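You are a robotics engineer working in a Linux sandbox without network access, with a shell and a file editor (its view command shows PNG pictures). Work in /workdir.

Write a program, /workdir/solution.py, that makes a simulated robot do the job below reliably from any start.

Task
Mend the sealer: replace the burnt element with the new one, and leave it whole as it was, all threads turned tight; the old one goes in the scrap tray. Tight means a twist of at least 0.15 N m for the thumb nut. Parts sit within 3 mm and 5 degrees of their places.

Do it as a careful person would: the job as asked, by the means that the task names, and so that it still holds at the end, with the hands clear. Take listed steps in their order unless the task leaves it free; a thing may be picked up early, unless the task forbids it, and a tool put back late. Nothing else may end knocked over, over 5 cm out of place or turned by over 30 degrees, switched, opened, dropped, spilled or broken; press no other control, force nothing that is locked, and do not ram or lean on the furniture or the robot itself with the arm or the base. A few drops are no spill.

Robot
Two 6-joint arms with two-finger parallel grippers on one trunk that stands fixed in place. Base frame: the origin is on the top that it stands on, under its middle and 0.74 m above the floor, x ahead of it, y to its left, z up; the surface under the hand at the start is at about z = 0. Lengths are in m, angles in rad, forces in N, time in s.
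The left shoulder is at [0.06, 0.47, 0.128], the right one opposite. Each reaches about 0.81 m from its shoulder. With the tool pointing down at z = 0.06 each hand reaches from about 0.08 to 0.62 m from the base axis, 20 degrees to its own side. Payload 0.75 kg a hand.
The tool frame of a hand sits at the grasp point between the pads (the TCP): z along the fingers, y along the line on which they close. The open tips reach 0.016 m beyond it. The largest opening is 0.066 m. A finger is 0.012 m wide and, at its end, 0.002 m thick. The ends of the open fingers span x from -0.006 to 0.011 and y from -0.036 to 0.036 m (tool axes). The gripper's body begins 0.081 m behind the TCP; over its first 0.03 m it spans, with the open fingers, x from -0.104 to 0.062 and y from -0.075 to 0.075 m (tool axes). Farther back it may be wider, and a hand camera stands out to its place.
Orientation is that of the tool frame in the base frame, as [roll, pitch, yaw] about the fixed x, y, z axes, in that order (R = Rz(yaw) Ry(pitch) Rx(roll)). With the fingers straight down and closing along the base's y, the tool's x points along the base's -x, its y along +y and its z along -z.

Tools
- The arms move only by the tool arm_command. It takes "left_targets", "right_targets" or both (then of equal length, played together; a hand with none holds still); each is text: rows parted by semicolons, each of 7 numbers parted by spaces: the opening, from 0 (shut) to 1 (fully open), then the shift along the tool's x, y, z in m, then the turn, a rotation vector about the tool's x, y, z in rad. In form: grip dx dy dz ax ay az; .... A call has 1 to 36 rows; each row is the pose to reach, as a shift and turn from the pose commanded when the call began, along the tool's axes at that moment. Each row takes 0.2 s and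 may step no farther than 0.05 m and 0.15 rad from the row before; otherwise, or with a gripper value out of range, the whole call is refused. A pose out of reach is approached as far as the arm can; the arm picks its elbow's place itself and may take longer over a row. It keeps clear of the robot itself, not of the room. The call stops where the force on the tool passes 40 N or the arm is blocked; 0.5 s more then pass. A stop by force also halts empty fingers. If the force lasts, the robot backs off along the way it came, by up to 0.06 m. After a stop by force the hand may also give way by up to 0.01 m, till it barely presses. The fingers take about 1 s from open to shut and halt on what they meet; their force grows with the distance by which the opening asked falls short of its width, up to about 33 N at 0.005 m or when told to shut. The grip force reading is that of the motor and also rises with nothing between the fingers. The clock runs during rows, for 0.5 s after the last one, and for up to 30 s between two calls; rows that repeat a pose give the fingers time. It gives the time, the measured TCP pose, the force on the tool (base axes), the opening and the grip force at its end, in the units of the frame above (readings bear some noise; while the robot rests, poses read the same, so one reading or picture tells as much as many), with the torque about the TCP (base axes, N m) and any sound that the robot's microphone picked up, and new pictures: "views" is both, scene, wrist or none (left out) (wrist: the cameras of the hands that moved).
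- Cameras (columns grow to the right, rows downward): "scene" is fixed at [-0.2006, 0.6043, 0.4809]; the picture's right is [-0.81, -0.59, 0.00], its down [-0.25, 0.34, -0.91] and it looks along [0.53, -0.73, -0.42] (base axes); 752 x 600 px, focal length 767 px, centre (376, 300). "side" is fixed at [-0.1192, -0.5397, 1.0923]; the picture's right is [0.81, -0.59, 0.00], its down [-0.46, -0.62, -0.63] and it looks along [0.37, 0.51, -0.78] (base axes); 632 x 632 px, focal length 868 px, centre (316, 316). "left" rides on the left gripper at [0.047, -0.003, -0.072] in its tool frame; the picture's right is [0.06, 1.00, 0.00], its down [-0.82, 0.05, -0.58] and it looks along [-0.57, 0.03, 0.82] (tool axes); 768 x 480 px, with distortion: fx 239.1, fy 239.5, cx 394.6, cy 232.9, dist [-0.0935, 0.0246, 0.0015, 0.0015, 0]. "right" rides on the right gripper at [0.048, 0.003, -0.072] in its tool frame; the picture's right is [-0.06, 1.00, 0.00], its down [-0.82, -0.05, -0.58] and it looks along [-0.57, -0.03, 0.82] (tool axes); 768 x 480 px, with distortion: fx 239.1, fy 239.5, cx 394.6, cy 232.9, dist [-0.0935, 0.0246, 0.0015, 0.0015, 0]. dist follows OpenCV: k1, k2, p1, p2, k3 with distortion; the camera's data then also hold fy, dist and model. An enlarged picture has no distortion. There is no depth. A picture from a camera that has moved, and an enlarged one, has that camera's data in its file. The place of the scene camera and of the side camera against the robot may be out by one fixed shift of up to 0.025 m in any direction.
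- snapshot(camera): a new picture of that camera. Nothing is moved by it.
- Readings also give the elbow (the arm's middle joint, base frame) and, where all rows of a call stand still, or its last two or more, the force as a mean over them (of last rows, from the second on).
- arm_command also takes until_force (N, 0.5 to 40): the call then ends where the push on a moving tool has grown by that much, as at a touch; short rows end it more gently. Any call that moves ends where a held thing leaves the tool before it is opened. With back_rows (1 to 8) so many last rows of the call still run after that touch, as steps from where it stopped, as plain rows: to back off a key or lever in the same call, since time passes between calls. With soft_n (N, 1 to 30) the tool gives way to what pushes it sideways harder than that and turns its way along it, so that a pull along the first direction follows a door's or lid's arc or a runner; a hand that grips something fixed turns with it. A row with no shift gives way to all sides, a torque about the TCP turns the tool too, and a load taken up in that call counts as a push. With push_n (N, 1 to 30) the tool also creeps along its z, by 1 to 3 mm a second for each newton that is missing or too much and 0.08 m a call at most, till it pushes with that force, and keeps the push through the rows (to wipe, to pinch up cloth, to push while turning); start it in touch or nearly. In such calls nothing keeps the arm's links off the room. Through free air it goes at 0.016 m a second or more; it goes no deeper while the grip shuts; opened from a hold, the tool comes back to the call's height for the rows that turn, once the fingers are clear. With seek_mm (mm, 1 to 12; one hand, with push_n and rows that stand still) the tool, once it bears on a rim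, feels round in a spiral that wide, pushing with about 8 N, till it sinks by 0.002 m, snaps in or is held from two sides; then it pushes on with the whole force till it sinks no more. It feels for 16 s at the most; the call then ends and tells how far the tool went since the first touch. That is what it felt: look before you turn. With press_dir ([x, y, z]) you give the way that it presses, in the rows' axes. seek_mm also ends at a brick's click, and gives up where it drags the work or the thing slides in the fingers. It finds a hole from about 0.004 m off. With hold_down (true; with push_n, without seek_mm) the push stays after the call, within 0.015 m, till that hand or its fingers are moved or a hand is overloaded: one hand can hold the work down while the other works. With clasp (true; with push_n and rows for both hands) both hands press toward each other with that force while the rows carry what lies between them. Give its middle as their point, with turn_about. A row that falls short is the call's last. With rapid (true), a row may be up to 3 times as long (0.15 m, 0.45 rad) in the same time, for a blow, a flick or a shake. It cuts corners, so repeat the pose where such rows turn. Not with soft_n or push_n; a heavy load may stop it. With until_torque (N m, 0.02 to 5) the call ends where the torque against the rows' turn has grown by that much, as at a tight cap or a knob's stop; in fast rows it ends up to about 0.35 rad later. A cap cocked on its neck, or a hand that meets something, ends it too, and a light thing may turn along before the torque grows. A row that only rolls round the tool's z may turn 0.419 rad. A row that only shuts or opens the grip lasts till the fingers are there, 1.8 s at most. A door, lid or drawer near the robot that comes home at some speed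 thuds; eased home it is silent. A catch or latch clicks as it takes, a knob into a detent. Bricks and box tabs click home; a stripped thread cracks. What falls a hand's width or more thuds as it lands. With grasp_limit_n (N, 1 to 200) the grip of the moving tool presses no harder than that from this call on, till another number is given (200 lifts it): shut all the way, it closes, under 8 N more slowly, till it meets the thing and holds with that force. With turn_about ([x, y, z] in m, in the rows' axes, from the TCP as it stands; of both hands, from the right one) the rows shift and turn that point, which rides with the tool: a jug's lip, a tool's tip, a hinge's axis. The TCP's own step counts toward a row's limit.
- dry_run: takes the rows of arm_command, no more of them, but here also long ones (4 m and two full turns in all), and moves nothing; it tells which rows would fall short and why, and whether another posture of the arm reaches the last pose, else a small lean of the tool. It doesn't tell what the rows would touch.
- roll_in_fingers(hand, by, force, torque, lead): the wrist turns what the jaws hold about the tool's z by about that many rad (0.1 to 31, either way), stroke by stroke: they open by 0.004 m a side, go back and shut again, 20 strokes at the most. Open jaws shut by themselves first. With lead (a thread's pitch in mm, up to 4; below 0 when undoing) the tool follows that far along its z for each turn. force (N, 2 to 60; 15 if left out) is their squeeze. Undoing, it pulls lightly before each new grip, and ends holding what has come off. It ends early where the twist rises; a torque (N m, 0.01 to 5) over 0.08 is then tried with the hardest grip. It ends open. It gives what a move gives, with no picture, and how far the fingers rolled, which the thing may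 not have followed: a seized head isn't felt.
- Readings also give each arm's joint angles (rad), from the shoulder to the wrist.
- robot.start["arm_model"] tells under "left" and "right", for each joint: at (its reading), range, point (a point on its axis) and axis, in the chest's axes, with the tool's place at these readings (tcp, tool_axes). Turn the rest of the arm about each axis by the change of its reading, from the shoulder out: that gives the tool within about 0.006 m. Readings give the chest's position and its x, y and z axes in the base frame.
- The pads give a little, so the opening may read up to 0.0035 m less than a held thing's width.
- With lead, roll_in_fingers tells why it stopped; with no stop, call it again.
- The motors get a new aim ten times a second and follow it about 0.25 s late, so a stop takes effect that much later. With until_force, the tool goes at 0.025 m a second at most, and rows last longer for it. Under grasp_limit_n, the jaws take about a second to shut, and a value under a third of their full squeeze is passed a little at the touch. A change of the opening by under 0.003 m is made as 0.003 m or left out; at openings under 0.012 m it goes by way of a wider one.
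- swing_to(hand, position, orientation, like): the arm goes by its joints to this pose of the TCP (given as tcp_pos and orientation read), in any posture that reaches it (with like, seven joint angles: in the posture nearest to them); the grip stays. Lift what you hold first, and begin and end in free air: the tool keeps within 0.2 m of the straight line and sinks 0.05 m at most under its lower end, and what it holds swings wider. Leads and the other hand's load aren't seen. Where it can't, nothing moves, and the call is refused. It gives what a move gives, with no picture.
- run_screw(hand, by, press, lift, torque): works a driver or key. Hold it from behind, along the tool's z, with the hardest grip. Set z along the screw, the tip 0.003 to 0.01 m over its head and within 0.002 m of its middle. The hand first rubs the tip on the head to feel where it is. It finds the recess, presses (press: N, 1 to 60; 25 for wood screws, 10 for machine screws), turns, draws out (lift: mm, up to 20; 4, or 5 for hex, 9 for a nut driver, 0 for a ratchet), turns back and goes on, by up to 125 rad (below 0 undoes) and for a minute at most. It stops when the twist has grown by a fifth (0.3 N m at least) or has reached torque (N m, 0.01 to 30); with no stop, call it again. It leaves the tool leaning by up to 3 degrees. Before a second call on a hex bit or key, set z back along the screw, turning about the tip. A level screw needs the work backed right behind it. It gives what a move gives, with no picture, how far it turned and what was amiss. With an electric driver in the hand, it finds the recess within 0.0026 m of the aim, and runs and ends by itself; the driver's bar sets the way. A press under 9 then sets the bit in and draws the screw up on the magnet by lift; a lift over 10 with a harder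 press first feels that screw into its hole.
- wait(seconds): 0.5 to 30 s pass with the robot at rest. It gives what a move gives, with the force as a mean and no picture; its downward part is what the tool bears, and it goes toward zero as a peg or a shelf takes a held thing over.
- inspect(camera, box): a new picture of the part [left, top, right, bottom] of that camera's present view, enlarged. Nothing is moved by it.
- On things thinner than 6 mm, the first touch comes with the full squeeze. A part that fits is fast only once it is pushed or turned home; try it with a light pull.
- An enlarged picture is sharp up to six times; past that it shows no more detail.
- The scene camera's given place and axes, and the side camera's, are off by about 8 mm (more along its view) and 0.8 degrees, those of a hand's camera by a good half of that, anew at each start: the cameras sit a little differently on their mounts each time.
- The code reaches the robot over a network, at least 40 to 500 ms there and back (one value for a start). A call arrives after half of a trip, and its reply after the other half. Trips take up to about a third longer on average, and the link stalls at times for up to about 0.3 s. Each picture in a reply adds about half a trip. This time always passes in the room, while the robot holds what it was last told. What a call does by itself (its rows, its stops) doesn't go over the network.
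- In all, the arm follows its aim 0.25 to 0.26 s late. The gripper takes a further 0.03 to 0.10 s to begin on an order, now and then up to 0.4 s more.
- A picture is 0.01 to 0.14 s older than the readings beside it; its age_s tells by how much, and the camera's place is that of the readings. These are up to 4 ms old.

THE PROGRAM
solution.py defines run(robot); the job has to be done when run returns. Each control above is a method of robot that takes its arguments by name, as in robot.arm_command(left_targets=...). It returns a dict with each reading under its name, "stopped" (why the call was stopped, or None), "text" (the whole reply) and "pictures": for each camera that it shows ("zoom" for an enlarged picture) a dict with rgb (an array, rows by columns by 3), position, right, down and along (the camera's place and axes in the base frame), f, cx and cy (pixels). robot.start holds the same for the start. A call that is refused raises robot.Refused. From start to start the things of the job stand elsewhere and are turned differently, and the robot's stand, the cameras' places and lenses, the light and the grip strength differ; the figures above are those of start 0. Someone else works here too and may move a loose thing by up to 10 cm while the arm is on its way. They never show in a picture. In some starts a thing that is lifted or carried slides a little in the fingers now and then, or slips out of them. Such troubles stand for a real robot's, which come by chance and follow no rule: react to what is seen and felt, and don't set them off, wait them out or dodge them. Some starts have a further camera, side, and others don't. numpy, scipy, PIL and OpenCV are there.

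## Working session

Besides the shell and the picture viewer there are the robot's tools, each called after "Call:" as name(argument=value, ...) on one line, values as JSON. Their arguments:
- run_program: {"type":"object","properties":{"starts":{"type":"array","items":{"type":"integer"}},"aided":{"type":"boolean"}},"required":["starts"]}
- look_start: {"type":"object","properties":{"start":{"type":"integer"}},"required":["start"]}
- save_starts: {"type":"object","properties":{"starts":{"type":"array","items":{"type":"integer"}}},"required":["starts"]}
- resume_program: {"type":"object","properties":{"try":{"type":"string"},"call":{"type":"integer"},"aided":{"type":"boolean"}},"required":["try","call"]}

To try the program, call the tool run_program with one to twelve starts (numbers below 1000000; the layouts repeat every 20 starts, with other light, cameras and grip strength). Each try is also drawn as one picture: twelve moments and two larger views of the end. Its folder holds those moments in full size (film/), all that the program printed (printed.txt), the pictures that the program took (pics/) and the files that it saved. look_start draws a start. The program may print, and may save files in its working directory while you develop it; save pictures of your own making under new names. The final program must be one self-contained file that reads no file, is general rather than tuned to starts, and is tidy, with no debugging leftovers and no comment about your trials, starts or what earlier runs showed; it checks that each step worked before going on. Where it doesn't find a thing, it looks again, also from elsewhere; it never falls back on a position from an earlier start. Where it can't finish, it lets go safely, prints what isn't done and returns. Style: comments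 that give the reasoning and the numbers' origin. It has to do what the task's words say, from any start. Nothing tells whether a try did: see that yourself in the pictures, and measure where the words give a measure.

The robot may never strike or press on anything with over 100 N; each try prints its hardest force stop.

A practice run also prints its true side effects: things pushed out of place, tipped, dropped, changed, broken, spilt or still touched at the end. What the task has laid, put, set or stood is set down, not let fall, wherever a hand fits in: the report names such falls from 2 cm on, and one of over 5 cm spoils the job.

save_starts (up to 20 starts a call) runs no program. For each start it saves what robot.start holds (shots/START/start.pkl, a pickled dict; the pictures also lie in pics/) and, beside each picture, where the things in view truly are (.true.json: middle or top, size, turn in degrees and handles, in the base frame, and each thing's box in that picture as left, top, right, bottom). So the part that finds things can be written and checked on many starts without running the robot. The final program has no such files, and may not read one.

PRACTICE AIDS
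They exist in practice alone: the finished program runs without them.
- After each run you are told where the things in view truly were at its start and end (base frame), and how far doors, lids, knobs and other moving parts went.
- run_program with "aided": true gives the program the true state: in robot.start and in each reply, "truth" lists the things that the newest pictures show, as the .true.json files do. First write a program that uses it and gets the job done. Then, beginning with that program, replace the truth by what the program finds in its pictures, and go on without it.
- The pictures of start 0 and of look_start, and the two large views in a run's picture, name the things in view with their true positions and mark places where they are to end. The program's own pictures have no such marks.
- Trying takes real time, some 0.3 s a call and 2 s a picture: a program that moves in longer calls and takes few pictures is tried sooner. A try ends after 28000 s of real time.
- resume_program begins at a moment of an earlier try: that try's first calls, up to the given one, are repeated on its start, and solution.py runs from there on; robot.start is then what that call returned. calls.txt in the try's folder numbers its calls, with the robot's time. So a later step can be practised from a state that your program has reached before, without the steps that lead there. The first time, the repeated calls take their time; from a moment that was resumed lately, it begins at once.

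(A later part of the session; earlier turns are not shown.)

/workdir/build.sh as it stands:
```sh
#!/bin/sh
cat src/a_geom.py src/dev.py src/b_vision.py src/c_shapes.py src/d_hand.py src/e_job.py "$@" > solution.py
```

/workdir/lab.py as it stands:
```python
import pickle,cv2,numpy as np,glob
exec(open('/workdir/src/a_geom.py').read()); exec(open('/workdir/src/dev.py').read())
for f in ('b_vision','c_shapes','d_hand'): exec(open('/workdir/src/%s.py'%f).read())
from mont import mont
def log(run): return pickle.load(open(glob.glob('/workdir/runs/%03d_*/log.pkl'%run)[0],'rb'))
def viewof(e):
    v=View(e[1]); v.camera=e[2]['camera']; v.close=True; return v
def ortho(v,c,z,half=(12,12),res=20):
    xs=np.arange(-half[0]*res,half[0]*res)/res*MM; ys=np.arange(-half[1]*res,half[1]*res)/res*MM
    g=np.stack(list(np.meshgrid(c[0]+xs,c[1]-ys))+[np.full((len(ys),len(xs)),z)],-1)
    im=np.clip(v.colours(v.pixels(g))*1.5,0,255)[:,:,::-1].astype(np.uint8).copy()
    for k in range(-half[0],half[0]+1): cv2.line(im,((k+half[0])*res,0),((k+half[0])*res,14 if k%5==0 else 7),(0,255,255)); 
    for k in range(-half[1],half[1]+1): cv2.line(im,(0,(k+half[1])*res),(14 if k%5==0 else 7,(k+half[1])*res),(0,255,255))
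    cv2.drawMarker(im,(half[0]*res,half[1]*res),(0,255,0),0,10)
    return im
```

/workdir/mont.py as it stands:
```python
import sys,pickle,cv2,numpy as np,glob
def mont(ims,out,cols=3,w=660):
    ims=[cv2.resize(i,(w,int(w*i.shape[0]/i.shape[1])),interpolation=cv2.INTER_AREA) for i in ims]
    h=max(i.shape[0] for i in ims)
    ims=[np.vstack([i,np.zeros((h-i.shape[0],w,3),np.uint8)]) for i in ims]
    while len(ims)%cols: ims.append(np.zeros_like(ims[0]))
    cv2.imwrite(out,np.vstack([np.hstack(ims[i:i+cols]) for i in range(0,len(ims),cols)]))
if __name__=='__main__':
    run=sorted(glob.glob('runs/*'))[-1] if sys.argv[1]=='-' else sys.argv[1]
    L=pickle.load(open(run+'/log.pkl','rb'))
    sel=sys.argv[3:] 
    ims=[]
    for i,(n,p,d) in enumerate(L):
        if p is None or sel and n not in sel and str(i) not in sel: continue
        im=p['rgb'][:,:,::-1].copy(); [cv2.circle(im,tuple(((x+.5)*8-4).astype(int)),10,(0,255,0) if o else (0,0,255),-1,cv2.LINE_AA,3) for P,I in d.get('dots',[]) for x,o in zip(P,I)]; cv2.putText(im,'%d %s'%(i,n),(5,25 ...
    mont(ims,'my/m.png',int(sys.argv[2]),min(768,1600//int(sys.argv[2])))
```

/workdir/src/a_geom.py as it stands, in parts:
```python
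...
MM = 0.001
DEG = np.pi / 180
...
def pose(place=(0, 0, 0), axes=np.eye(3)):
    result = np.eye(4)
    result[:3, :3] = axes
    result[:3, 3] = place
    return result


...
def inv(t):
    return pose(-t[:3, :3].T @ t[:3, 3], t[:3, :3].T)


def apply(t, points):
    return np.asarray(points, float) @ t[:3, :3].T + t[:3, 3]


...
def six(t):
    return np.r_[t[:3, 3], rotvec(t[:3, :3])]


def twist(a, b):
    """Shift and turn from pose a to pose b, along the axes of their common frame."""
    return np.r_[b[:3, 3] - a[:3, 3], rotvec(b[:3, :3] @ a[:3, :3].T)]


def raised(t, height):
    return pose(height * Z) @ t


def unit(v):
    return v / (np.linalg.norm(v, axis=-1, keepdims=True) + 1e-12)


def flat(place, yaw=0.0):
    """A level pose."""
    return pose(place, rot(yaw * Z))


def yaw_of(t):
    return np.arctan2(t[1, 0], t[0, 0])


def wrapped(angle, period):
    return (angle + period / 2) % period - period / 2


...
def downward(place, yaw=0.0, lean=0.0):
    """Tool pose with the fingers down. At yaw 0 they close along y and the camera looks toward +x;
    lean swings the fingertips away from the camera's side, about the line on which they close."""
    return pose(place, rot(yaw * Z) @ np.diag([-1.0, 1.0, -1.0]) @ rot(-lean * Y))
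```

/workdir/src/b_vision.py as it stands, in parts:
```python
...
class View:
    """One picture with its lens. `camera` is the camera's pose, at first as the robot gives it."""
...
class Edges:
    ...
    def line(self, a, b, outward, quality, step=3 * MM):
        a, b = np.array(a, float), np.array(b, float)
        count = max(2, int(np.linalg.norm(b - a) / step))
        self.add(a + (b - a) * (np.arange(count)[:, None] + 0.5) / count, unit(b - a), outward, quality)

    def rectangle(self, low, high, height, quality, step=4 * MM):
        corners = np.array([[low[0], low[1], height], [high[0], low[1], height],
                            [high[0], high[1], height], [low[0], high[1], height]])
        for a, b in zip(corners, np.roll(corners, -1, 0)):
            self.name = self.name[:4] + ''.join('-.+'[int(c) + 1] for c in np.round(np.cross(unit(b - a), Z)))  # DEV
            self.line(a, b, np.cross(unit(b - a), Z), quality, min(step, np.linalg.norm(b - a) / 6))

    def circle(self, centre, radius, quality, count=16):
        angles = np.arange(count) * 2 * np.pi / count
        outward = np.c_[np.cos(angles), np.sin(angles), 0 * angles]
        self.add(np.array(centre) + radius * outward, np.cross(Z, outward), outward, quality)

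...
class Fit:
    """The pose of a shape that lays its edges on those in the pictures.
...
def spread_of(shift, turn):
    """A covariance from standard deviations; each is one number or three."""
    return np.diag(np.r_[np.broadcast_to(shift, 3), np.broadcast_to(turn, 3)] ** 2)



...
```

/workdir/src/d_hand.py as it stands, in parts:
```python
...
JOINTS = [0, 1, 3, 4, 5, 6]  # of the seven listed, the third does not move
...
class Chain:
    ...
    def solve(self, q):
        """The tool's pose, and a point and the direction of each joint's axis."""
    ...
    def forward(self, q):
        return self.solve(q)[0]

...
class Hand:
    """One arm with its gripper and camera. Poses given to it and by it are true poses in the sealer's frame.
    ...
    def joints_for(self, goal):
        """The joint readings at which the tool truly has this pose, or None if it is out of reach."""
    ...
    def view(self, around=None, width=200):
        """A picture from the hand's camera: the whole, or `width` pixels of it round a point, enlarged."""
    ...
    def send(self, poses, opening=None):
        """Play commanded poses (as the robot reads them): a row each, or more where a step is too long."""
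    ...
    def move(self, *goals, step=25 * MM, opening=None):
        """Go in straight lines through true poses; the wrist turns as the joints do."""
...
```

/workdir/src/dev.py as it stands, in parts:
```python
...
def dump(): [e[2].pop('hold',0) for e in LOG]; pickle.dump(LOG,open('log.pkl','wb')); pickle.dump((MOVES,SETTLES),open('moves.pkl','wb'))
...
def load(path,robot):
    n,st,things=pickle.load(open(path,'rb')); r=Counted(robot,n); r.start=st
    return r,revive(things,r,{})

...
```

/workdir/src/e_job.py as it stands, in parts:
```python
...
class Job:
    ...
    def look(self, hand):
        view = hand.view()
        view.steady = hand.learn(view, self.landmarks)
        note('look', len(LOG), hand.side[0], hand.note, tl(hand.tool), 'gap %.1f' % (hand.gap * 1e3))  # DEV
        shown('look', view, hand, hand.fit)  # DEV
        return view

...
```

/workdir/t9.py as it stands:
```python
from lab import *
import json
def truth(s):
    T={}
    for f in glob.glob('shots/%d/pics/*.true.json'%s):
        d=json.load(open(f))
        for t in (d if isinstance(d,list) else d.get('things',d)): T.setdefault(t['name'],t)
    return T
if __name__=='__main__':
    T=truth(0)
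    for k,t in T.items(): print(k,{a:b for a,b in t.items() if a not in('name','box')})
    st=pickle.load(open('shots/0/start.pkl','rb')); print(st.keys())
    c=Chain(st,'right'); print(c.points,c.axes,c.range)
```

View /workdir/my/m.png

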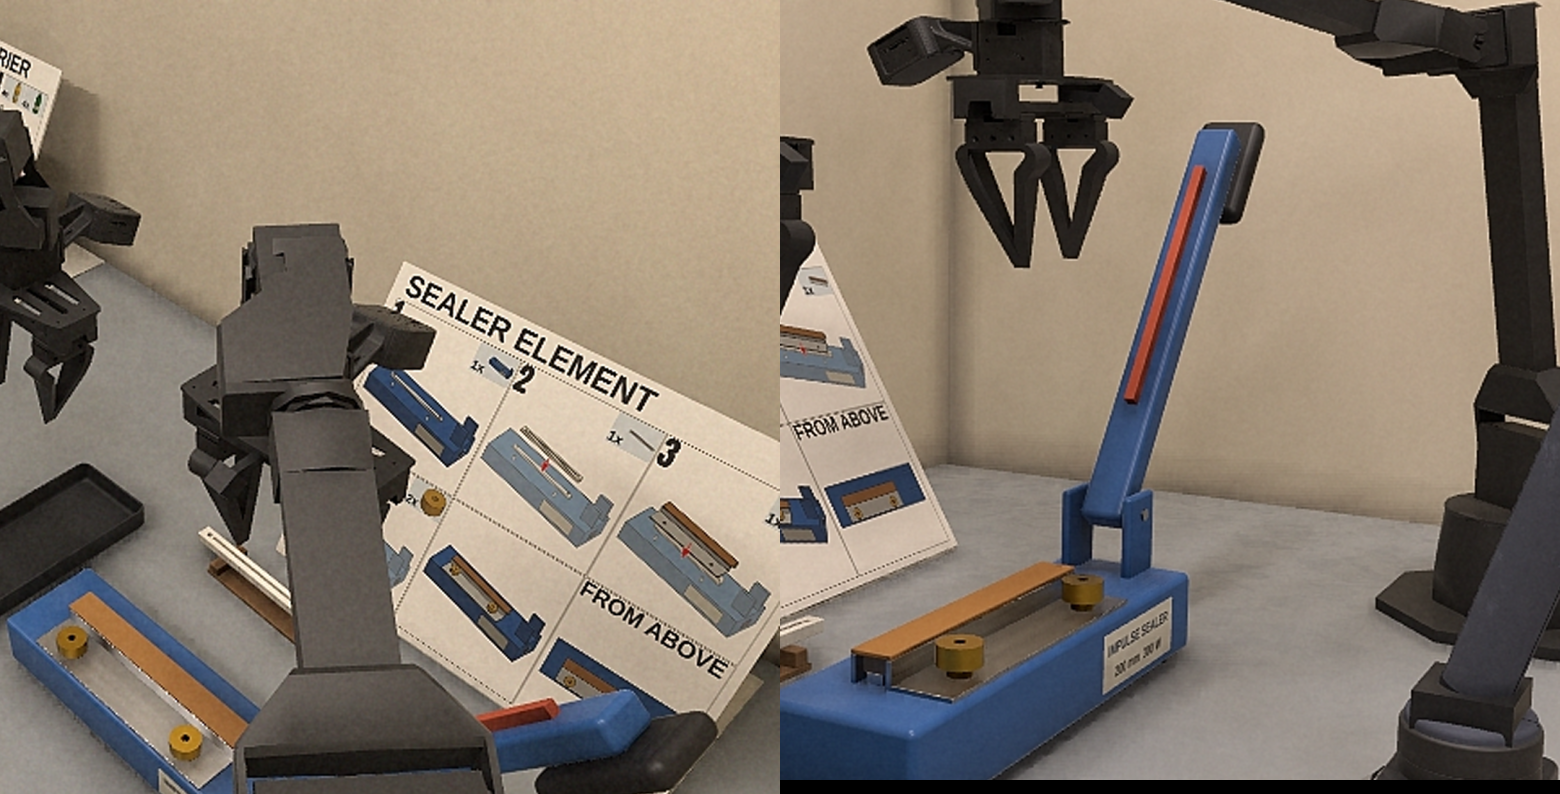

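```bash
cd /workdir && cat > t14.py <<'E'
from t9 import *
from scipy.spatial import ConvexHull
class Rb: pass
u=np.array([0,np.cos(125*DEG),np.sin(125*DEG)]); w=np.array([0,np.sin(125*DEG),-np.cos(125*DEG)])
bar=np.array([[0,-.173,.098]+u*t+X*x+w*k for t in np.linspace(0,.3,40) for x,k in((-.017,.012),(.017,.012),(-.017,-.012),(-.005,.02),(.005,.02))])
UP=ConvexHull([[a,l,b] for l in(-.05,.05) for a,b in((-.022,-.025),(.025,-.025),(.085,.285),(.085,.325),(-.022,.325))]).equations
FO=ConvexHull([[a,l*s,b] for s in(-1,1) for b in(-.022,.022) for a,l in((-.022,.052),(.07,.052),(.2,.022))]).equations
def clear(h,q):
    t,p,a=h.chain.solve(q); B=apply(inv(h.from_base),bar)
    d=unit(p[2]-p[1]); d=rot(-a[1]*np.arctan2(.06,.3))@d
    U=pose(p[1],np.c_[np.cross(a[1],d),a[1],d]); f=unit(p[4]-p[2]); F=pose(p[2],np.c_[f,a[1],np.cross(f,a[1])])
    out=min((apply(inv(M),B)@H[:,:3].T+H[:,3]).max(1).min() for M,H in((U,UP),(F,FO)))
    g=apply(inv(t),B); lo,hi=np.array([-.104,-.075,-.14]),np.array([.10,.075,-.07])
    return out,np.linalg.norm(np.maximum(0,np.maximum(lo-g,g-hi)),axis=1).min()
def setup(s):
    T=truth(s); st=pickle.load(open('shots/%d/start.pkl'%s,'rb')); r=Rb(); r.start=st
    t=T['spare sealer']; S=flat([*t['centre'][:2],0],(t['yaw']+90)*DEG)@pose([.006,.025,0]); e=T['new element']
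    return r,S,inv(S)@flat([*e['centre'][:2],.025],wrapped((e['yaw']+90)*DEG,np.pi))
if __name__=='__main__':
  r,S,E=setup(5); h=Hand(r,'right',S); print(clear(h,np.array([0.78, 0.866, 0.86, 0.014, 1.405, -0.712])))
  for s in range(20):
    r,S,E=setup(s)
    out='%2d E%-14s %4.0f'%(s,mm(E[:2,3]),yaw_of(E)/DEG)
    for side,opts in (('right',[(-40,0),(0,0),(40,0),(40,10),(40,20),(40,30),(70,20)]),('left',[(40,0),(40,-10),(40,-20)])):
        h=Hand(r,side,S); out+=' | '
        for off,lean in opts:
            g=E@downward([0,off*MM,.01],90*DEG,lean*DEG) if side=='right' else E@downward([0,off*MM,.01],-90*DEG,-lean*DEG)
            qs=[h.joints_for(raised(g,z)) for z in (0,.05)]
            if any(q is None for q in qs): out+='    --   '
            else: out+=' %.2f/%3.0f'%(qs[1][ELBOW],min(clear(h,q)[0] for q in qs)*1e3) if side=='right' else '   %.2f  '%qs[1][ELBOW]
    print(out)
  for s in (0,1,9):
    r,S,E=setup(s); h=Hand(r,'right',S)
    print(s,[mm(clear(h,h.joints_for(g))) for g in (downward([-.034,-.07,.087],90*DEG),downward([0,-.04,.083],90*DEG),downward([0,-.04,.135],90*DEG),downward([.03,-.04,.15],0,30*DEG),downward([-.02,-.04,.185]),downward([-.118,-.14,.026],90*DEG),downward([-.118,-.14,.135],90*DEG),downward([-.14,-.16,.19],90*DEG))])
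E
python t14.py
```

```text
(np.float64(0.0018746380076137686), np.float64(0.08944917631270613))
 0 E[135.0 40.0]    -10 |  0.32/-12    --       --       --       --    0.77/ -4    --    |    0.82     1.01     1.16  
 1 E[139.0 -124.0]   31 |  1.44/ -9 1.42/  1 1.39/ 15 1.43/  4 1.46/ -8 1.48/-20 1.44/  2 |     --       --       --   
 2 E[113.0 -35.0]     1 |  1.36/ 19 1.19/ 25 0.97/ 26 1.17/ 27 1.33/ 21 1.47/ 11 1.20/ 25 |     --       --      0.55  
 3 E[111.0 50.0]     -5 |  0.96/ 27 0.59/ 22    --    0.53/ 20 0.91/ 25 1.14/ 27 0.62/ 21 |    0.68     0.95     1.14  
 4 E[121.0 -42.0]    -7 |  1.37/ 17 1.18/ 22 0.94/ 19 1.16/ 22 1.34/ 17 1.50/ 10 1.20/ 20 |     --       --       --   
 5 E[169.0 31.0]     -3 |  0.70/  1    --       --       --    0.62/ -2 0.92/  1    --    |     --       --      0.67  
 6 E[115.0 -82.0]   -22 |  1.57/ 16 1.38/ 17 1.16/ 18 1.36/ 17 1.54/ 14 1.69/  8 1.39/ 16 |     --       --       --   
 7 E[168.0 -37.0]     1 |  1.10/  2 0.90/  1 0.57/ -2 0.87/  2 1.08/  1 1.24/ -4 0.92/  1 |     --       --       --   
 8 E[148.0 -62.0]    -5 |  1.33/  5 1.15/ 11 0.91/  9 1.12/ 11 1.30/  6 1.45/ -2 1.16/ 10 |     --       --       --   
 9 E[125.0 -84.0]     6 |  1.66/  5 1.54/  8 1.40/  9 1.53/  9 1.64/  5 1.75/ -2 1.55/  7 |     --       --       --   
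10 E[126.0 41.0]     13 |  0.86/ 15 0.56/ 15    --    0.51/ 15 0.82/ 15 1.02/ 13 0.59/ 15 |    0.53     0.92     1.17  
11 E[87.0 59.0]      -4 |  0.60/ 15    --       --       --    0.47/ 12 0.88/ 15    --    |    1.21     1.36     1.50  
12 E[111.0 -24.0]    -5 |  1.34/ 23 1.14/ 27 0.89/ 23 1.12/ 26 1.31/ 23 1.47/ 16 1.16/ 26 |     --       --      0.60  
13 E[129.0 28.0]     19 |  0.89/ 12 0.68/ 16    --    0.65/ 15 0.87/ 13 1.03/  8 0.71/ 15 |     --      0.83     1.12  
14 E[90.0 -80.0]     -6 |  1.45/  5 1.26/  9 1.03/ 12 1.24/  9 1.42/  4 1.57/ -3 1.28/  7 |     --       --      0.70  
15 E[161.0 21.0]     -1 |  0.83/  5 0.37/ -6    --       --    0.78/  3 1.02/  2 0.43/ -4 |     --       --      0.69  
16 E[125.0 -92.0]   -16 |  1.55/  9 1.37/ 12 1.16/ 16 1.35/ 13 1.52/  8 1.67/  1 1.39/ 12 |     --       --       --   
17 E[89.0 55.0]       4 |  1.22/ 19 0.99/ 19 0.64/ 17 0.96/ 18 1.18/ 17 1.36/ 16 1.00/ 17 |    1.13     1.33     1.50  
18 E[142.0 -98.0]   -27 |  1.52/  5 1.32/  7 1.08/  6 1.30/  7 1.49/  3 1.65/ -1 1.34/  5 |     --       --       --   
19 E[99.0 -71.0]     14 |  1.51/ 14 1.40/ 24 1.28/ 34 1.39/ 25 1.50/ 16 1.59/  5 1.42/ 23 |     --       --       --   
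0 ['[72.5 16.3]', '[56.1 38.7]', '[58.9 68.4]', '[93.0 87.4]', '[69.1 117.6]', '[105.7 26.0]', '[117.3 26.0]', '[127.7 49.0]']
1 ['[83.8 16.3]', '[70.8 38.7]', '[74.4 68.4]', '[100.8 87.4]', '[84.7 117.6]', '[110.1 26.0]', '[122.1 26.0]', '[131.7 49.0]']
9 ['[64.6 16.3]', '[53.4 38.7]', '[56.1 68.4]', '[77.0 87.4]', '[64.5 117.6]', '[88.0 26.0]', '[95.2 26.0]', '[103.3 49.0]']
```

```bash
cd /workdir && grep -h "new element" runs/017_start9/notes.txt | head -6 | sed 's/.*TRUE//'; cat > t15.py <<'E'
from t14 import *
def fing(g,gap=.028):
    P=np.concatenate([np.array([a+(b-a)*u for a in h for b in h for u in np.linspace(0,1,6)]) for h in FINGER_HULLS])
    P=np.r_[P+gap/2*Y,(P+gap/2*Y)*[1,-1,1]]; P=apply(g,P)
    return np.linalg.norm(np.maximum(0,np.maximum(BODY[0]-P,P-BODY[1])),axis=1).min()
for s in range(20):
    r,S,E=setup(s)
    out='%2d E%-14s %4.0f'%(s,mm(E[:2,3]),yaw_of(E)/DEG)
    for side,f in (('right',1),('right',-1),('left',-1)):
        h=Hand(r,side,S); out+=' | '
        for lean in (0,10,20):
            g=E@pose([0,-f*40*MM,-.006],rot(-lean*DEG*Y))@downward([0,0,TIP],f*90*DEG)
            qs=[h.joints_for(raised(g,z)) for z in (0,.05)]
            if any(q is None for q in qs): out+='      --    '
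            else: out+=' %.2f/%3.0f/%2.0f'%(qs[1][ELBOW],min(min(clear(h,q)) for q in qs)*1e3,min(99,fing(g)*1e3))
    print(out)
E
python t15.py
```

```text
 [125.0 -84.0] top 25 yaw 6 tilt 0
 [125.0 -84.0] top 25 yaw 6 tilt 0
 [125.0 -84.0] top 25 yaw 6 tilt 0
 [125.0 -84.0] top 25 yaw 6 tilt 0
 [125.0 -83.0] top 45 yaw 5 tilt 0
 [0.0 0.0] top 99 yaw 0 tilt 1
 0 E[135.0 40.0]    -10 |  0.32/-12/33 0.69/ 12/20 0.88/ 28/ 6 |       --          --          --     |  0.82/153/48 1.08/152/32 1.28/152/15
 1 E[139.0 -124.0]   31 |  1.44/ -9/61 1.63/ -7/45 1.81/ -7/31 |  1.39/ 15/25 1.59/ 22/14 1.77/ 13/ 1 |       --          --          --    
 2 E[113.0 -35.0]     1 |  1.36/ 19/24 1.51/  4/11 1.65/  0/ 0 |  0.97/ 26/23 1.16/ 41/ 9 1.32/ 54/ 0 |       --          --          --    
 3 E[111.0 50.0]     -5 |  0.96/ 27/18 1.13/ 43/ 5 1.26/ 57/ 0 |       --          --     0.64/ 50/ 1 |  0.68/152/26 0.95/151/13 1.15/151/ 1
 4 E[121.0 -42.0]    -7 |  1.37/ 12/24 1.51/  0/11 1.62/  0/ 0 |  0.94/ 19/36 1.11/ 36/21 1.25/ 49/ 6 |       --          --          --    
 5 E[169.0 31.0]     -3 |  0.70/  1/70 0.96/ 18/54 1.15/ 33/39 |       --          --     0.41/ 22/43 |       --          --     0.70/138/43
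 6 E[115.0 -82.0]   -22 |  1.57/  0/11 1.65/  0/ 0 1.73/  0/ 0 |  1.16/ 18/39 1.25/ 32/24 1.34/ 43/ 8 |       --          --          --    
 7 E[168.0 -37.0]     1 |  1.10/  2/72 1.30/ 13/56 1.47/ 23/41 |  0.58/ -2/71 0.90/ 17/55 1.12/ 32/40 |       --          --          --    
 8 E[148.0 -62.0]    -5 |  1.33/  5/49 1.48/ 17/34 1.61/  0/18 |  0.91/  9/57 1.11/ 25/40 1.27/ 38/24 |       --          --          --    
 9 E[125.0 -84.0]     6 |  1.66/  5/38 1.80/ 10/23 1.93/  0/ 8 |  1.40/  9/28 1.54/ 22/15 1.68/  6/ 1 |       --          --          --    
10 E[126.0 41.0]     13 |  0.86/ 15/43 1.11/ 31/27 1.32/ 43/11 |       --     0.61/ 34/11 0.93/ 50/ 0 |  0.53/134/24 0.75/123/11 0.91/112/ 0
11 E[87.0 59.0]      -4 |  0.60/ 15/ 4 0.83/ 33/ 0 1.00/ 48/ 0 |       --          --          --     |  1.21/157/ 6 1.37/157/ 0 1.51/157/ 0
12 E[111.0 -24.0]    -5 |  1.34/  9/18 1.47/  2/ 5 1.60/  1/ 0 |  0.89/ 23/26 1.07/ 41/13 1.21/ 53/ 1 |       --          --     0.46/ 77/ 1
13 E[129.0 28.0]     19 |  0.89/ 12/48 1.16/ 28/31 1.37/ 38/14 |       --     0.80/ 36/10 1.08/ 51/ 0 |       --     0.54/109/10 0.70/ 93/ 0
14 E[90.0 -80.0]     -6 |  1.45/  0/ 4 1.57/  0/ 0 1.67/  0/ 0 |  1.03/ 12/10 1.18/ 21/ 0 1.30/ 21/ 0 |       --          --     0.56/ 21/ 0
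15 E[161.0 21.0]     -1 |  0.83/  5/65 1.06/ 21/48 1.24/ 35/33 |       --          --     0.70/ 31/35 |       --          --     0.64/122/35
16 E[125.0 -92.0]   -16 |  1.55/  0/22 1.65/  0/ 8 1.75/  0/ 0 |  1.17/ 16/43 1.29/ 29/28 1.39/ 31/11 |       --          --          --    
17 E[89.0 55.0]       4 |  1.22/ 19/ 8 1.36/ 31/ 0 1.48/ 42/ 0 |  0.64/ 17/ 4 0.88/ 30/ 0 1.04/ 44/ 0 |  1.13/143/ 4 1.24/141/ 0 1.34/141/ 0
18 E[142.0 -98.0]   -27 |  1.52/  0/29 1.60/  0/17 1.67/  0/ 4 |  1.08/  6/61 1.18/ 19/45 1.27/ 31/31 |       --          --          --    
19 E[99.0 -71.0]     14 |  1.51/ 14/23 1.67/ 10/10 1.83/  0/ 0 |  1.28/ 27/ 4 1.46/ 12/ 0 1.61/  0/ 0 |       --          --          --    
```

```bash
cd /workdir && cat > t16.py <<'E'
import pickle,glob,numpy as np
np.set_printoptions(precision=1,suppress=True,linewidth=200)
import matplotlib; matplotlib.use('Agg'); import matplotlib.pyplot as plt
fig,ax=plt.subplots(4,6,figsize=(20,13))
for r,run in enumerate(('017_start5','017_start9','017_start17','017_start0')):
    M,S=pickle.load(open('runs/%s/moves.pkl'%run,'rb'))
    S=[s for s in S if s[0]=='right']
    q,ch,way,ru,th,q2=[np.array([s[k] for s in S])*1e3 for k in (1,2,3,4,5,6)]
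    for j in range(6):
        w=way[:,j]
        for m,c in ((w>0,'r'),(w<0,'b'),(w==0,'k')):
            ax[r,j].plot((th-q)[m,j],(q2-q)[m,j],c+'.',ms=5)
        ax[r,j].set_xlim(-40,30); ax[r,j].set_ylim(-25,25); ax[r,j].grid(); ax[r,j].set_title('%s j%d'%(run,j))
plt.tight_layout(); plt.savefig('my/m.png',dpi=80)
E
python t16.py
```

```text
Traceback (most recent call last):
  File "/workdir/t16.py", line 3, in <module>
    import matplotlib; matplotlib.use('Agg'); import matplotlib.pyplot as plt
    ^^^^^^^^^^^^^^^^^
ModuleNotFoundError: No module named 'matplotlib'
```

View /workdir/my/m.png

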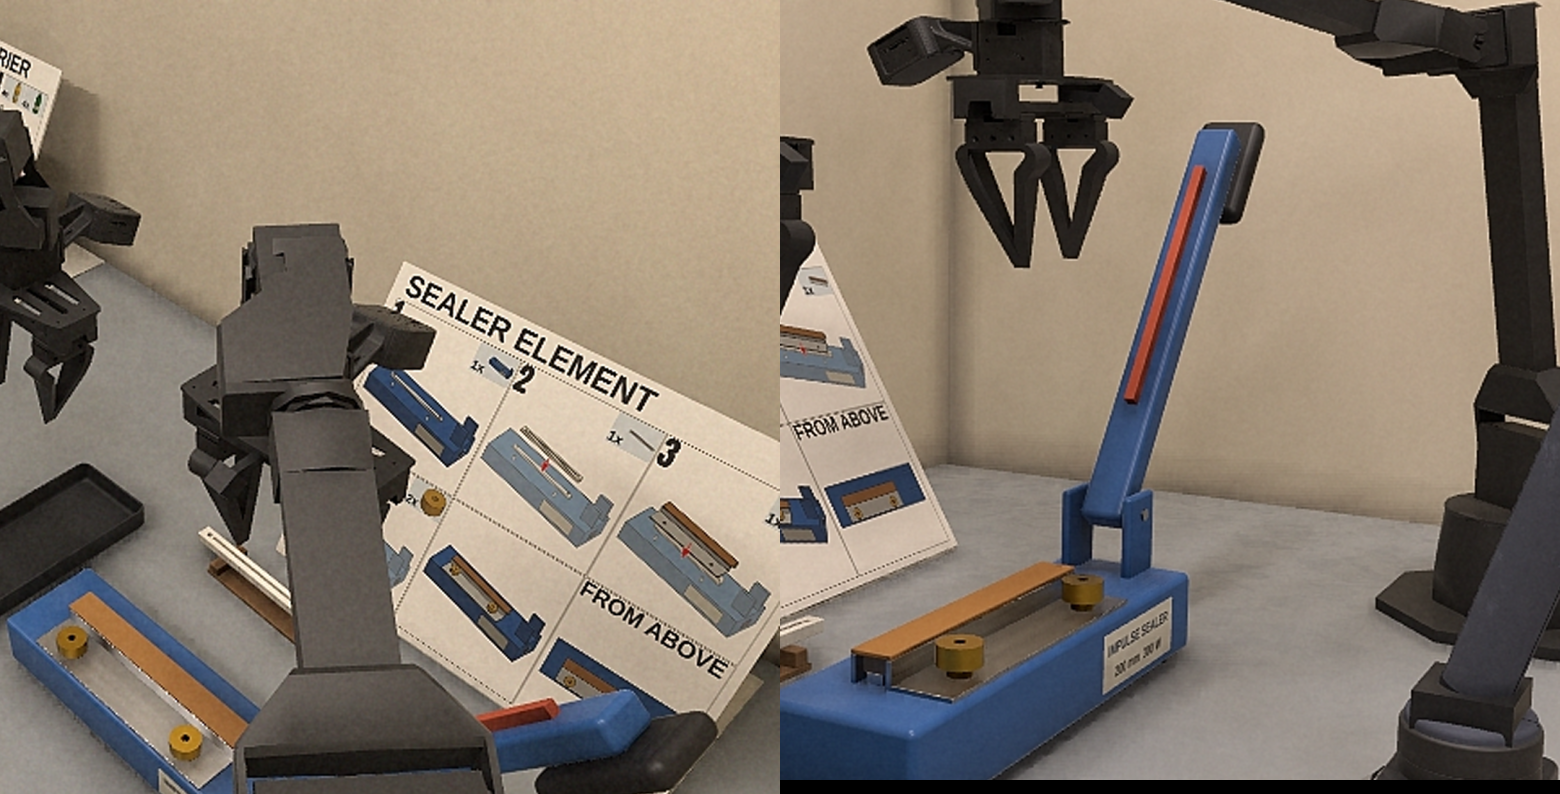

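```bash
cd /workdir && cat > plot.py <<'E'
import cv2,numpy as np
def panel(sets,xl,yl,title,W=260,H=250,tick=10):
    im=np.full((H,W,3),255,np.uint8)
    f=lambda x,y:(int((x-xl[0])/(xl[1]-xl[0])*W),int(H-(y-yl[0])/(yl[1]-yl[0])*H))
    for x in np.arange(np.ceil(xl[0]/tick)*tick,xl[1],tick): cv2.line(im,f(x,yl[0]),f(x,yl[1]),(120,)*3 if x==0 else (220,)*3)
    for y in np.arange(np.ceil(yl[0]/tick)*tick,yl[1],tick): cv2.line(im,f(xl[0],y),f(xl[1],y),(120,)*3 if y==0 else (220,)*3)
    for x,y,c in sets:
        for a,b in zip(x,y): cv2.circle(im,f(a,b),2,c,-1)
    cv2.putText(im,title,(4,14),0,.45,(0,0,0)); cv2.rectangle(im,(0,0),(W-1,H-1),(0,0,0)); return im
E
cat > t16.py <<'E'
import pickle,glob,numpy as np,cv2
from plot import panel
rows=[]
for r,run in enumerate(('017_start5','017_start9','017_start17','017_start0')):
    M,S=pickle.load(open('runs/%s/moves.pkl'%run,'rb'))
    S=[s for s in S if s[0]=='right']
    q,ch,way,ru,th,q2=[np.array([s[k] for s in S])*1e3 for k in (1,2,3,4,5,6)]
    rows.append(np.hstack([panel([((th-q)[m,j],(q2-q)[m,j],c) for m,c in ((way[:,j]>0,(0,0,255)),(way[:,j]<0,(255,0,0)),(way[:,j]==0,(0,0,0)))],(-40,30) if j==1 else (-25,25),(-25,25),'%s j%d'%(run,j)) for j in range(6)]))
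cv2.imwrite('my/m.png',np.vstack(rows))
E
python t16.py
```

```text
(no output)
```

View /workdir/my/m.png

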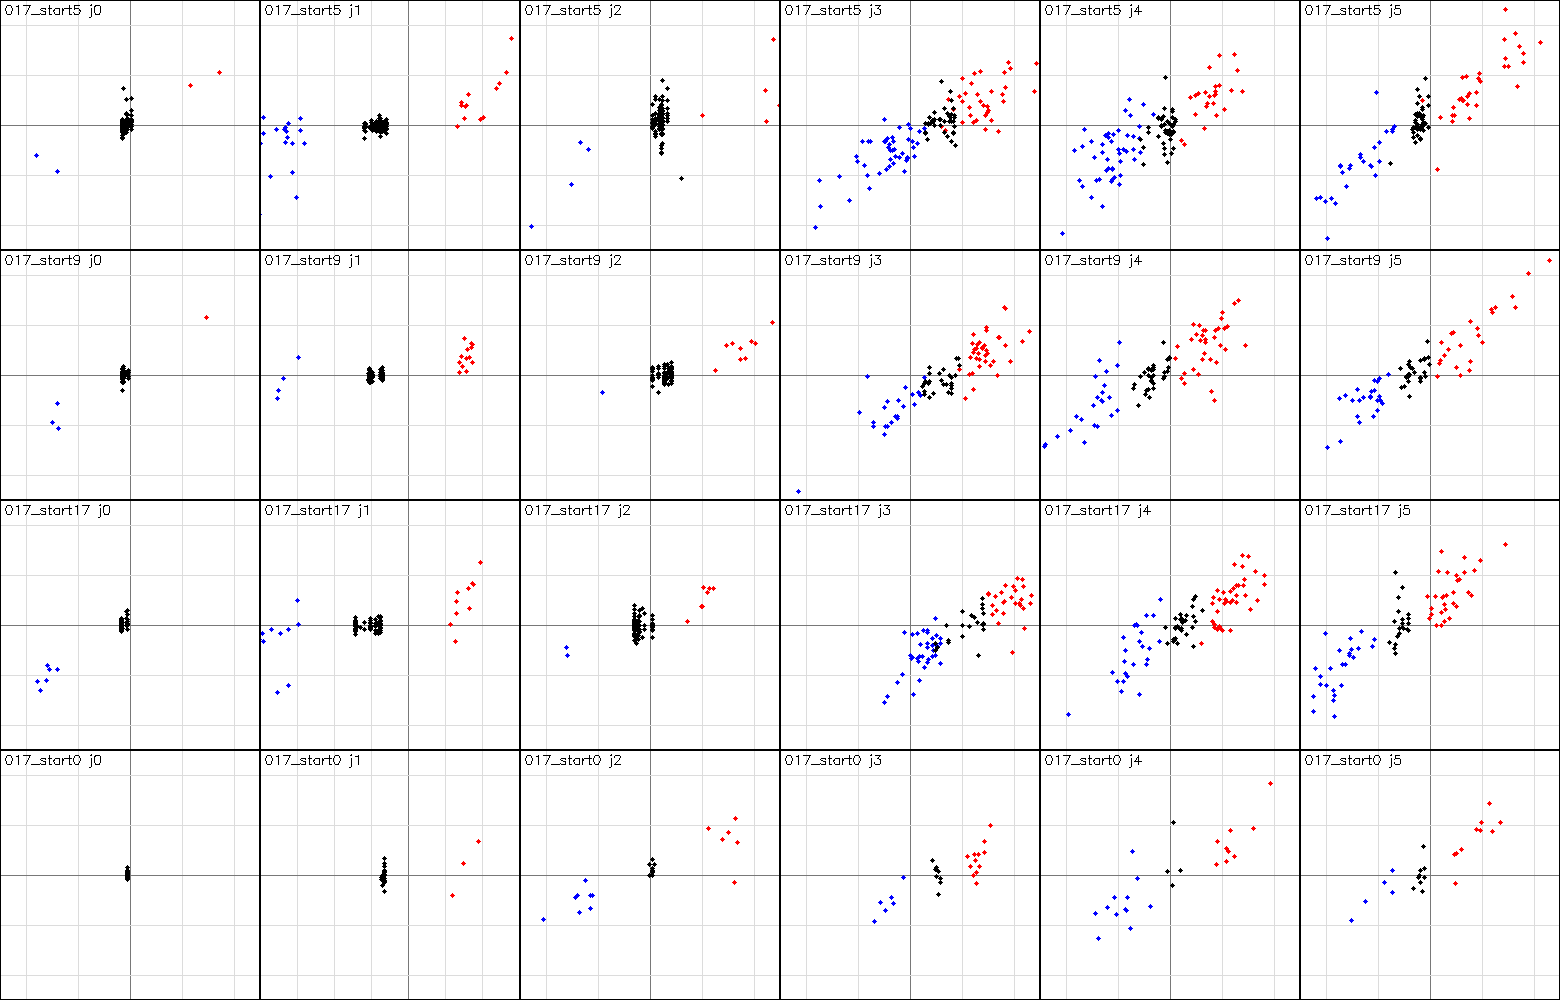

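```bash
cd /workdir && cat > x8.py <<'E'

def run(robot):
    robot,(job,k)=load('/workdir/runs/017_start9/ck_1.pkl',robot)
    h=job.right; rec=[]
    h.move(downward([-0.03,-0.04,0.11],90*DEG)); job.look(h); job.look(h)
    base=h.q-h.lag.mean(0); rng=np.random.default_rng(0)
    def go(c,tag):
        h.send([h.chain.forward(c)]*2); r=dict(h.reply); v=h.view()
        f=Fit([v],job.landmarks,np.eye(4),spread_of(3*MM,.02),6)
        raw=View(v.picture).camera
        rec.append((tag,c,h.q,np.array(r['right_joint angles'])[JOINTS],h.read,raw,inv(f.pose)@v.camera))
    for i in range(5): go(base,'same')
    for j in (4,3,5,2,0):
        for d in (2,4,6,8,6,4,2,0,-2,-4,-2,0) if j>2 else (5,10,12,14,0,-10,-12,-14,0): go(base+np.eye(6)[j]*d*1e-3,(j,d))
    pickle.dump(rec,open('rec.pkl','wb'))
E
sh build.sh x8.py; grep CHECK runs/017_start9/notes.txt
```

```text
CHECKPOINT 1 call 9
CHECKPOINT 2 call 95
CHECKPOINT 3 call 180
CHECKPOINT 4 call 198
CHECKPOINT 5 call 229
CHECKPOINT 6 call 276
CHECKPOINT 7 call 300
CHECKPOINT 8 call 414
CHECKPOINT 9 call 540
CHECKPOINT 10 call 541
```

Call:
resume_program(try="017_start9", call=9)

```text
start 9: the program ran to its end; ended at 103 s after 121 calls; force stops 0; side effects: none; picture: runs/019_start9/film.png
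truly, at the start (base frame, m): new element middle [0.372, -0.149, 0.021], turned -84.0 degrees; element cover middle [0.228, -0.065, 0.067], turned -90.0 degrees; thumb nut middle [0.213, 0.005, 0.07], turned -90.0 degrees; thumb nut middle [0.213, -0.135, 0.07], turned -90.0 degrees; burnt element middle [0.247, -0.065, 0.069], turned -90.0 degrees; scrap top [0.277, 0.175, 0.004], turned -90.0 degrees; spare sealer arm middle [0.247, -0.35, 0.25], turned to 125.0 degrees (shut 0.0, open 125.0); spare sealer middle [0.241, -0.09, 0.056], turned -90.0 degrees; element rest middle [0.372, -0.149, 0.008], turned -84.0 degrees; scrap tray middle [0.277, 0.175, 0.013], turned -90.0 degrees; leaflet middle [0.531, -0.06, 0.133], turned -94.0 degrees; refill bottle middle [0.362, 0.465, 0.07], turned -121.0 degrees; bottle cap middle [0.187, 0.405, 0.011], turned 90.0 degrees; refill bottle middle [0.277, 0.465, 0.07], turned -168.0 degrees
truly, at the end (base frame, m): new element middle [0.372, -0.149, 0.021], turned -84.0 degrees; element cover middle [0.228, -0.065, 0.067], turned -90.0 degrees; thumb nut middle [0.213, 0.005, 0.07], turned -90.0 degrees; thumb nut middle [0.213, -0.135, 0.07], turned -90.0 degrees; burnt element middle [0.247, -0.065, 0.069], turned -90.0 degrees; scrap top [0.277, 0.175, 0.004], turned -90.0 degrees; spare sealer middle [0.241, -0.09, 0.056], turned -90.0 degrees; element rest middle [0.372, -0.149, 0.008], turned -84.0 degrees; bottle cap middle [0.187, 0.405, 0.011], turned 90.0 degrees; spare sealer arm middle [0.247, -0.35, 0.25], turned to 125.0 degrees (shut 0.0, open 125.0); scrap tray middle [0.277, 0.175, 0.013], turned -90.0 degrees; bottle cap middle [0.187, 0.465, 0.011], turned 90.0 degrees; refill bottle middle [0.277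, 0.465, 0.07], turned -168.0 degrees; leaflet middle [0.531, -0.06, 0.133], turned -94.0 degrees; bottle cap middle [0.187, 0.525, 0.011], turned 90.0 degrees; refill bottle middle [0.362, 0.465, 0.07], turned -121.0 degrees
truly, parts that move: spare sealer arm turns from 0 (shut) to 125 (open) degrees: 125 at the start, 125 to 125 on the way, 125 at the end
```

```bash
cd /workdir && cat > t17.py <<'E'
from lab import *
np.set_printoptions(precision=1,suppress=True,linewidth=200)
rec=pickle.load(open('runs/019_start9/rec.pkl','rb')); r0=rec[0]
f=lambda v:' '.join('%5.1f'%x for x in v*1e3)
for t,c,q,j,read,raw,true in rec[:45]:
    print('%-8s'%str(t),'ik',f(q-r0[2]),'| jt',' '.join('%3.0f'%x for x in (j-r0[3])*1e3),'| mount',f(six(inv(inv(r0[4])@r0[5])@inv(read)@raw)[3:]),'| cam',f(twist(r0[5],raw)[3:]),'| seen',f(twist(r0[6],true)[3:]))
E
python t17.py
```

```text
same     ik   0.0   0.0   0.0   0.0   0.0   0.0 | jt   0   0   0   0   0   0 | mount  -0.0   0.0   0.0 | cam   0.0   0.0   0.0 | seen   0.0   0.0   0.0
same     ik   0.0  -0.9   0.6   0.5  -0.6  -0.2 | jt   2   0   0   0   0   0 | mount   0.7  -0.1  -0.3 | cam   0.2  -0.2   0.3 | seen   0.3  -0.3   0.2
same     ik   0.1  -0.8  -0.2   0.4   0.2  -0.0 | jt   2  -1   0   0   0   0 | mount   0.5  -0.1  -0.7 | cam   0.5  -0.4   0.5 | seen   0.9  -0.1   0.7
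same     ik   0.1  -1.8   0.1   0.9  -0.0  -1.2 | jt   2  -1  -2   0   0   0 | mount   1.3  -0.8  -0.3 | cam   0.7  -0.7   0.9 | seen   0.7  -0.2   0.8
same     ik   0.1  -2.1  -0.3   0.9   0.6  -1.1 | jt   2  -1  -2   0   0   0 | mount   1.1  -0.7  -0.6 | cam   0.9  -0.9   1.1 | seen   0.8   0.1   1.1
(4, 2)   ik   0.5  -2.0  -0.7   0.9   0.9  -0.8 | jt   2  -1  -2   0   1   0 | mount  -0.3   1.0   1.5 | cam   2.3   1.7   0.3 | seen   2.4   1.4   0.5
(4, 4)   ik   0.7  -2.1  -0.5   3.3   0.8  -1.4 | jt   2  -1  -2   3   1   0 | mount   0.6  -0.5   0.3 | cam   2.4   1.9   0.5 | seen   2.5   2.8   1.0
(4, 6)   ik   0.1  -2.2  -0.4   4.2   1.1  -0.3 | jt   2  -1   0   3   1   0 | mount   0.8  -0.0  -1.6 | cam   2.1   2.1   0.4 | seen   2.1   2.5   0.7
(4, 8)   ik   0.4  -2.4  -0.5   1.9   6.0  -1.1 | jt   2  -3   0   2   5   0 | mount   0.0   0.0  -0.1 | cam  -2.1   3.0   1.1 | seen  -1.8   4.2   0.9
(4, 6)   ik   0.6  -2.6  -0.5   1.9   6.3  -0.8 | jt   2  -3  -2   2   5   0 | mount   0.2   0.1  -0.2 | cam  -2.2   3.0   1.3 | seen  -1.7   3.3   0.9
(4, 4)   ik   0.5  -2.6  -1.7   1.9   7.4  -0.9 | jt   2  -3  -2   2   7   0 | mount  -0.2  -0.0  -0.4 | cam  -1.8   2.7   1.3 | seen  -1.4   2.7   1.0
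(4, 2)   ik   0.5  -3.3  -0.9   3.2   2.5  -1.5 | jt   2  -3  -2   2   1   0 | mount   0.6  -0.5  -0.5 | cam   2.3   1.4   1.2 | seen   2.4   2.1   1.3
(4, 0)   ik   0.6  -3.6  -0.2   3.2   2.0  -1.4 | jt   2  -3  -2   2   1   0 | mount   0.6  -0.4  -0.6 | cam   2.4   1.4   1.3 | seen   2.3   1.3   1.3
(4, -2)  ik   0.6  -3.8  -0.4   3.2   2.3  -1.4 | jt   2  -3  -2   2   1   0 | mount   0.2  -0.5  -0.8 | cam   2.7   1.2   1.4 | seen   2.9   1.0   1.5
(4, -4)  ik   0.8  -3.4  -1.5   3.2   3.1  -1.2 | jt   2  -3  -2   2   1   0 | mount  -0.4  -0.6  -1.0 | cam   3.3   0.9   1.5 | seen   3.4   1.2   1.7
(4, -2)  ik   1.3  -3.8  -1.4   2.7   2.0  -0.6 | jt   2  -3  -2   2   1   0 | mount   0.0   0.0  -0.7 | cam   4.0   0.6   1.6 | seen   4.1   0.3   1.8
(4, 0)   ik   1.1  -3.8  -1.8   2.7   2.4  -0.8 | jt   2  -3  -2   2   1   0 | mount  -0.3  -0.1  -0.8 | cam   4.2   0.5   1.6 | seen   4.5   1.2   1.9
(3, 2)   ik   1.6  -3.8  -1.8   1.8   1.9   0.1 | jt   2  -3  -2   2   0   0 | mount  -0.6   0.5  -0.7 | cam   4.6  -0.0   1.8 | seen   5.2  -0.2   1.8
(3, 4)   ik   1.1  -5.0   0.4   6.0  -0.5   0.0 | jt   2  -5  -2   5   0   0 | mount   1.5   0.5  -1.8 | cam   5.6   2.5   0.9 | seen   5.9   2.3   0.8
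(3, 6)   ik   1.0  -5.3   0.8   6.0  -0.6  -0.1 | jt   2  -5   0   5   0   0 | mount   1.5   0.6  -1.7 | cam   5.6   2.6   0.8 | seen   6.1   3.0   0.8
(3, 8)   ik   1.3  -5.0   0.8   7.9  -0.0  -0.4 | jt   2  -5   0   7   0  -2 | mount   0.4   0.5  -1.0 | cam   6.6   4.9   0.2 | seen   6.7   5.8   0.3
(3, 6)   ik   1.1  -5.5   1.8   8.0  -0.5  -0.7 | jt   2  -5   0   7   0  -2 | mount   0.3   0.5  -0.9 | cam   6.7   5.0   0.1 | seen   6.9   6.1   0.3
(3, 4)   ik   0.3  -5.4   1.4   7.9  -0.1  -3.4 | jt   2  -5   0   7   0  -3 | mount   0.1   0.2  -0.3 | cam   6.9   5.0   1.4 | seen   6.8   5.9   1.5
(3, 2)   ik  -0.3  -5.6   2.0   7.9  -0.5  -4.1 | jt   0  -5   0   9   0  -3 | mount   0.1   0.1   0.0 | cam   6.9   5.2   1.1 | seen   6.8   5.3   1.5
(3, 0)   ik  -1.1  -6.1   2.9   3.2  -3.0  -5.3 | jt   0  -5   1   2  -2  -3 | mount   0.9  -0.5   0.3 | cam   6.1  -0.1   2.5 | seen   6.2   0.9   3.1
(3, -2)  ik  -1.1  -6.6   4.3   3.2  -3.8  -5.3 | jt   0  -5   1   2  -4  -3 | mount   1.2  -0.5   0.3 | cam   5.8  -0.1   2.6 | seen   5.8  -0.1   3.0
(3, -4)  ik  -1.2  -6.8   4.9   3.2  -4.3  -5.5 | jt   0  -7   3   2  -4  -3 | mount   1.4  -0.6   0.3 | cam   5.6  -0.2   2.5 | seen   5.7  -0.7   3.0
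(3, -2)  ik  -1.3  -7.0   5.3   3.2  -4.4  -5.6 | jt   0  -7   3   2  -4  -3 | mount   1.3  -0.7   0.2 | cam   5.6  -0.3   2.5 | seen   5.9  -0.8   2.9
(3, 0)   ik  -1.3  -7.2   5.1   3.2  -4.1  -5.6 | jt   0  -7   3   2  -4  -3 | mount   1.2  -0.8   0.2 | cam   5.8  -0.4   2.5 | seen   5.7  -0.6   2.9
(5, 2)   ik  -1.3  -7.2   5.1   3.2  -4.1  -5.6 | jt   0  -7   3   2  -4  -3 | mount   1.0  -0.8   0.0 | cam   5.9  -0.5   2.6 | seen   5.9  -1.7   2.9
(5, 4)   ik  -1.2  -7.0   4.5   3.2  -3.7  -3.4 | jt   0  -7   3   2  -4  -2 | mount   0.8  -0.4  -0.9 | cam   6.1  -0.7   1.5 | seen   5.9  -0.1   2.0
(5, 6)   ik  -0.7  -6.9   3.0   2.2  -0.7   5.5 | jt   2  -7   1   2   0   7 | mount   0.9  -0.3  -0.7 | cam   4.0  -0.6  -6.6 | seen   4.1  -1.0  -6.5
(5, 8)   ik  -0.5  -6.7   1.6   2.2   0.4   4.8 | jt   2  -7   1   2   0   7 | mount   0.5  -0.9  -0.3 | cam   4.4  -0.8  -6.3 | seen   4.4  -1.5  -6.3
(5, 6)   ik  -0.4  -6.6   0.8   2.2   1.2   4.9 | jt   2  -7   1   0   0   7 | mount   0.2  -0.9  -0.5 | cam   4.8  -1.0  -6.1 | seen   5.1  -1.6  -6.0
(5, 4)   ik   0.3  -6.8   1.7   2.2   0.4   5.6 | jt   2  -7   0   0   0   7 | mount  -0.0  -1.2  -1.1 | cam   4.9  -1.6  -5.9 | seen   5.2  -1.2  -5.8
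(5, 2)   ik   1.6  -7.4   1.8   0.3  -0.0   7.5 | jt   2  -7   0   0   0   7 | mount  -0.1   0.4  -0.1 | cam   5.1  -1.8  -5.7 | seen   5.4  -2.2  -5.7
(5, 0)   ik   0.6  -6.4  -0.1   5.0   1.2  -4.1 | jt   2  -7   0   3   0  -3 | mount   0.0  -0.5  -1.0 | cam   6.9   1.1   3.5 | seen   7.2   1.2   3.8
(5, -2)  ik   0.2  -6.6   0.1   5.0   1.2  -4.5 | jt   2  -7   0   3   0  -3 | mount  -0.1  -0.7  -0.7 | cam   7.1   1.1   3.2 | seen   7.2   1.8   3.7
(5, -4)  ik  -0.0  -6.5  -0.1   5.0   1.2  -4.7 | jt   2  -7   0   3   0  -3 | mount  -0.3  -0.8  -0.6 | cam   7.3   1.1   3.0 | seen   7.4   1.3   3.5
(5, -2)  ik  -0.2  -7.0   0.7   5.5   0.1  -5.1 | jt   2  -7   0   3   0  -3 | mount   0.5  -0.9  -0.4 | cam   7.4   1.1   2.8 | seen   7.7   1.5   3.2
(5, 0)   ik  -0.2  -7.0   0.7   5.5   0.1  -5.1 | jt   2  -7   0   3   0  -3 | mount   0.3  -1.0  -0.3 | cam   7.6   1.1   2.7 | seen   7.7   2.0   3.3
(2, 5)   ik  -0.7  -6.7   0.5   5.0   0.8  -5.4 | jt   2  -7   0   3   0  -3 | mount  -0.3  -1.3  -0.8 | cam   7.2   0.5   2.9 | seen   7.0   0.7   3.2
(2, 10)  ik  -0.4  -7.4   1.9   5.0   0.2  -5.2 | jt   2  -7   1   3   0  -3 | mount   0.4  -0.7  -0.6 | cam   6.5   1.1   3.1 | seen   6.5   1.7   3.5
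(2, 12)  ik  -0.3  -7.9   4.4   5.1   0.4  -5.0 | jt   0  -7   3   3   0  -5 | mount   0.9  -0.5  -0.4 | cam   4.0   2.5   3.1 | seen   3.7   2.5   3.5
(2, 14)  ik  -1.3  -8.1  10.7   5.7  -2.1  -6.4 | jt   0  -8  10   3  -2  -5 | mount   1.5  -1.2  -0.9 | cam   0.4   3.6   3.2 | seen   0.7   4.8   3.5
```

```bash
cd /workdir && cat > x8.py <<'E'

def run(robot):
    robot,(job,k)=load('/workdir/runs/017_start9/ck_1.pkl',robot)
    h=job.right; rec=[]
    h.move(downward([-0.03,-0.04,0.12],90*DEG))
    base=h.q-h.lag.mean(0); rng=np.random.default_rng(0)
    for mask in (np.array([0,0,0,1,1,1.]),np.array([1,1,1,0,0,0.])):
      for R,pat in ((14,(1,1,0,0)),(25,(1,1,0,0)),(25,(1,1,.5,0,0)),(25,(1,1,.6,.35,.15,0,0)),(40,(1,1,.7,.4,.2,0,0)),(25,(1,-.7,.5,-.35,.25,-.15,0,0))):
        for i in range(10):
            c=base+mask*(rng.uniform(-4,4,6)*1e-3-np.array([0,.016,0,0,0,0])); w=mask*np.array([1,1.6,1.3,1,1,1])*R*1e-3
            q=h.q
            h.send([h.chain.forward(c+w*u) for u in pat]); rec.append((mask,R,pat,c,q,h.q))
    pickle.dump(rec,open('rec.pkl','wb'))
E
sh build.sh x8.py
```

```text
(no output)
```

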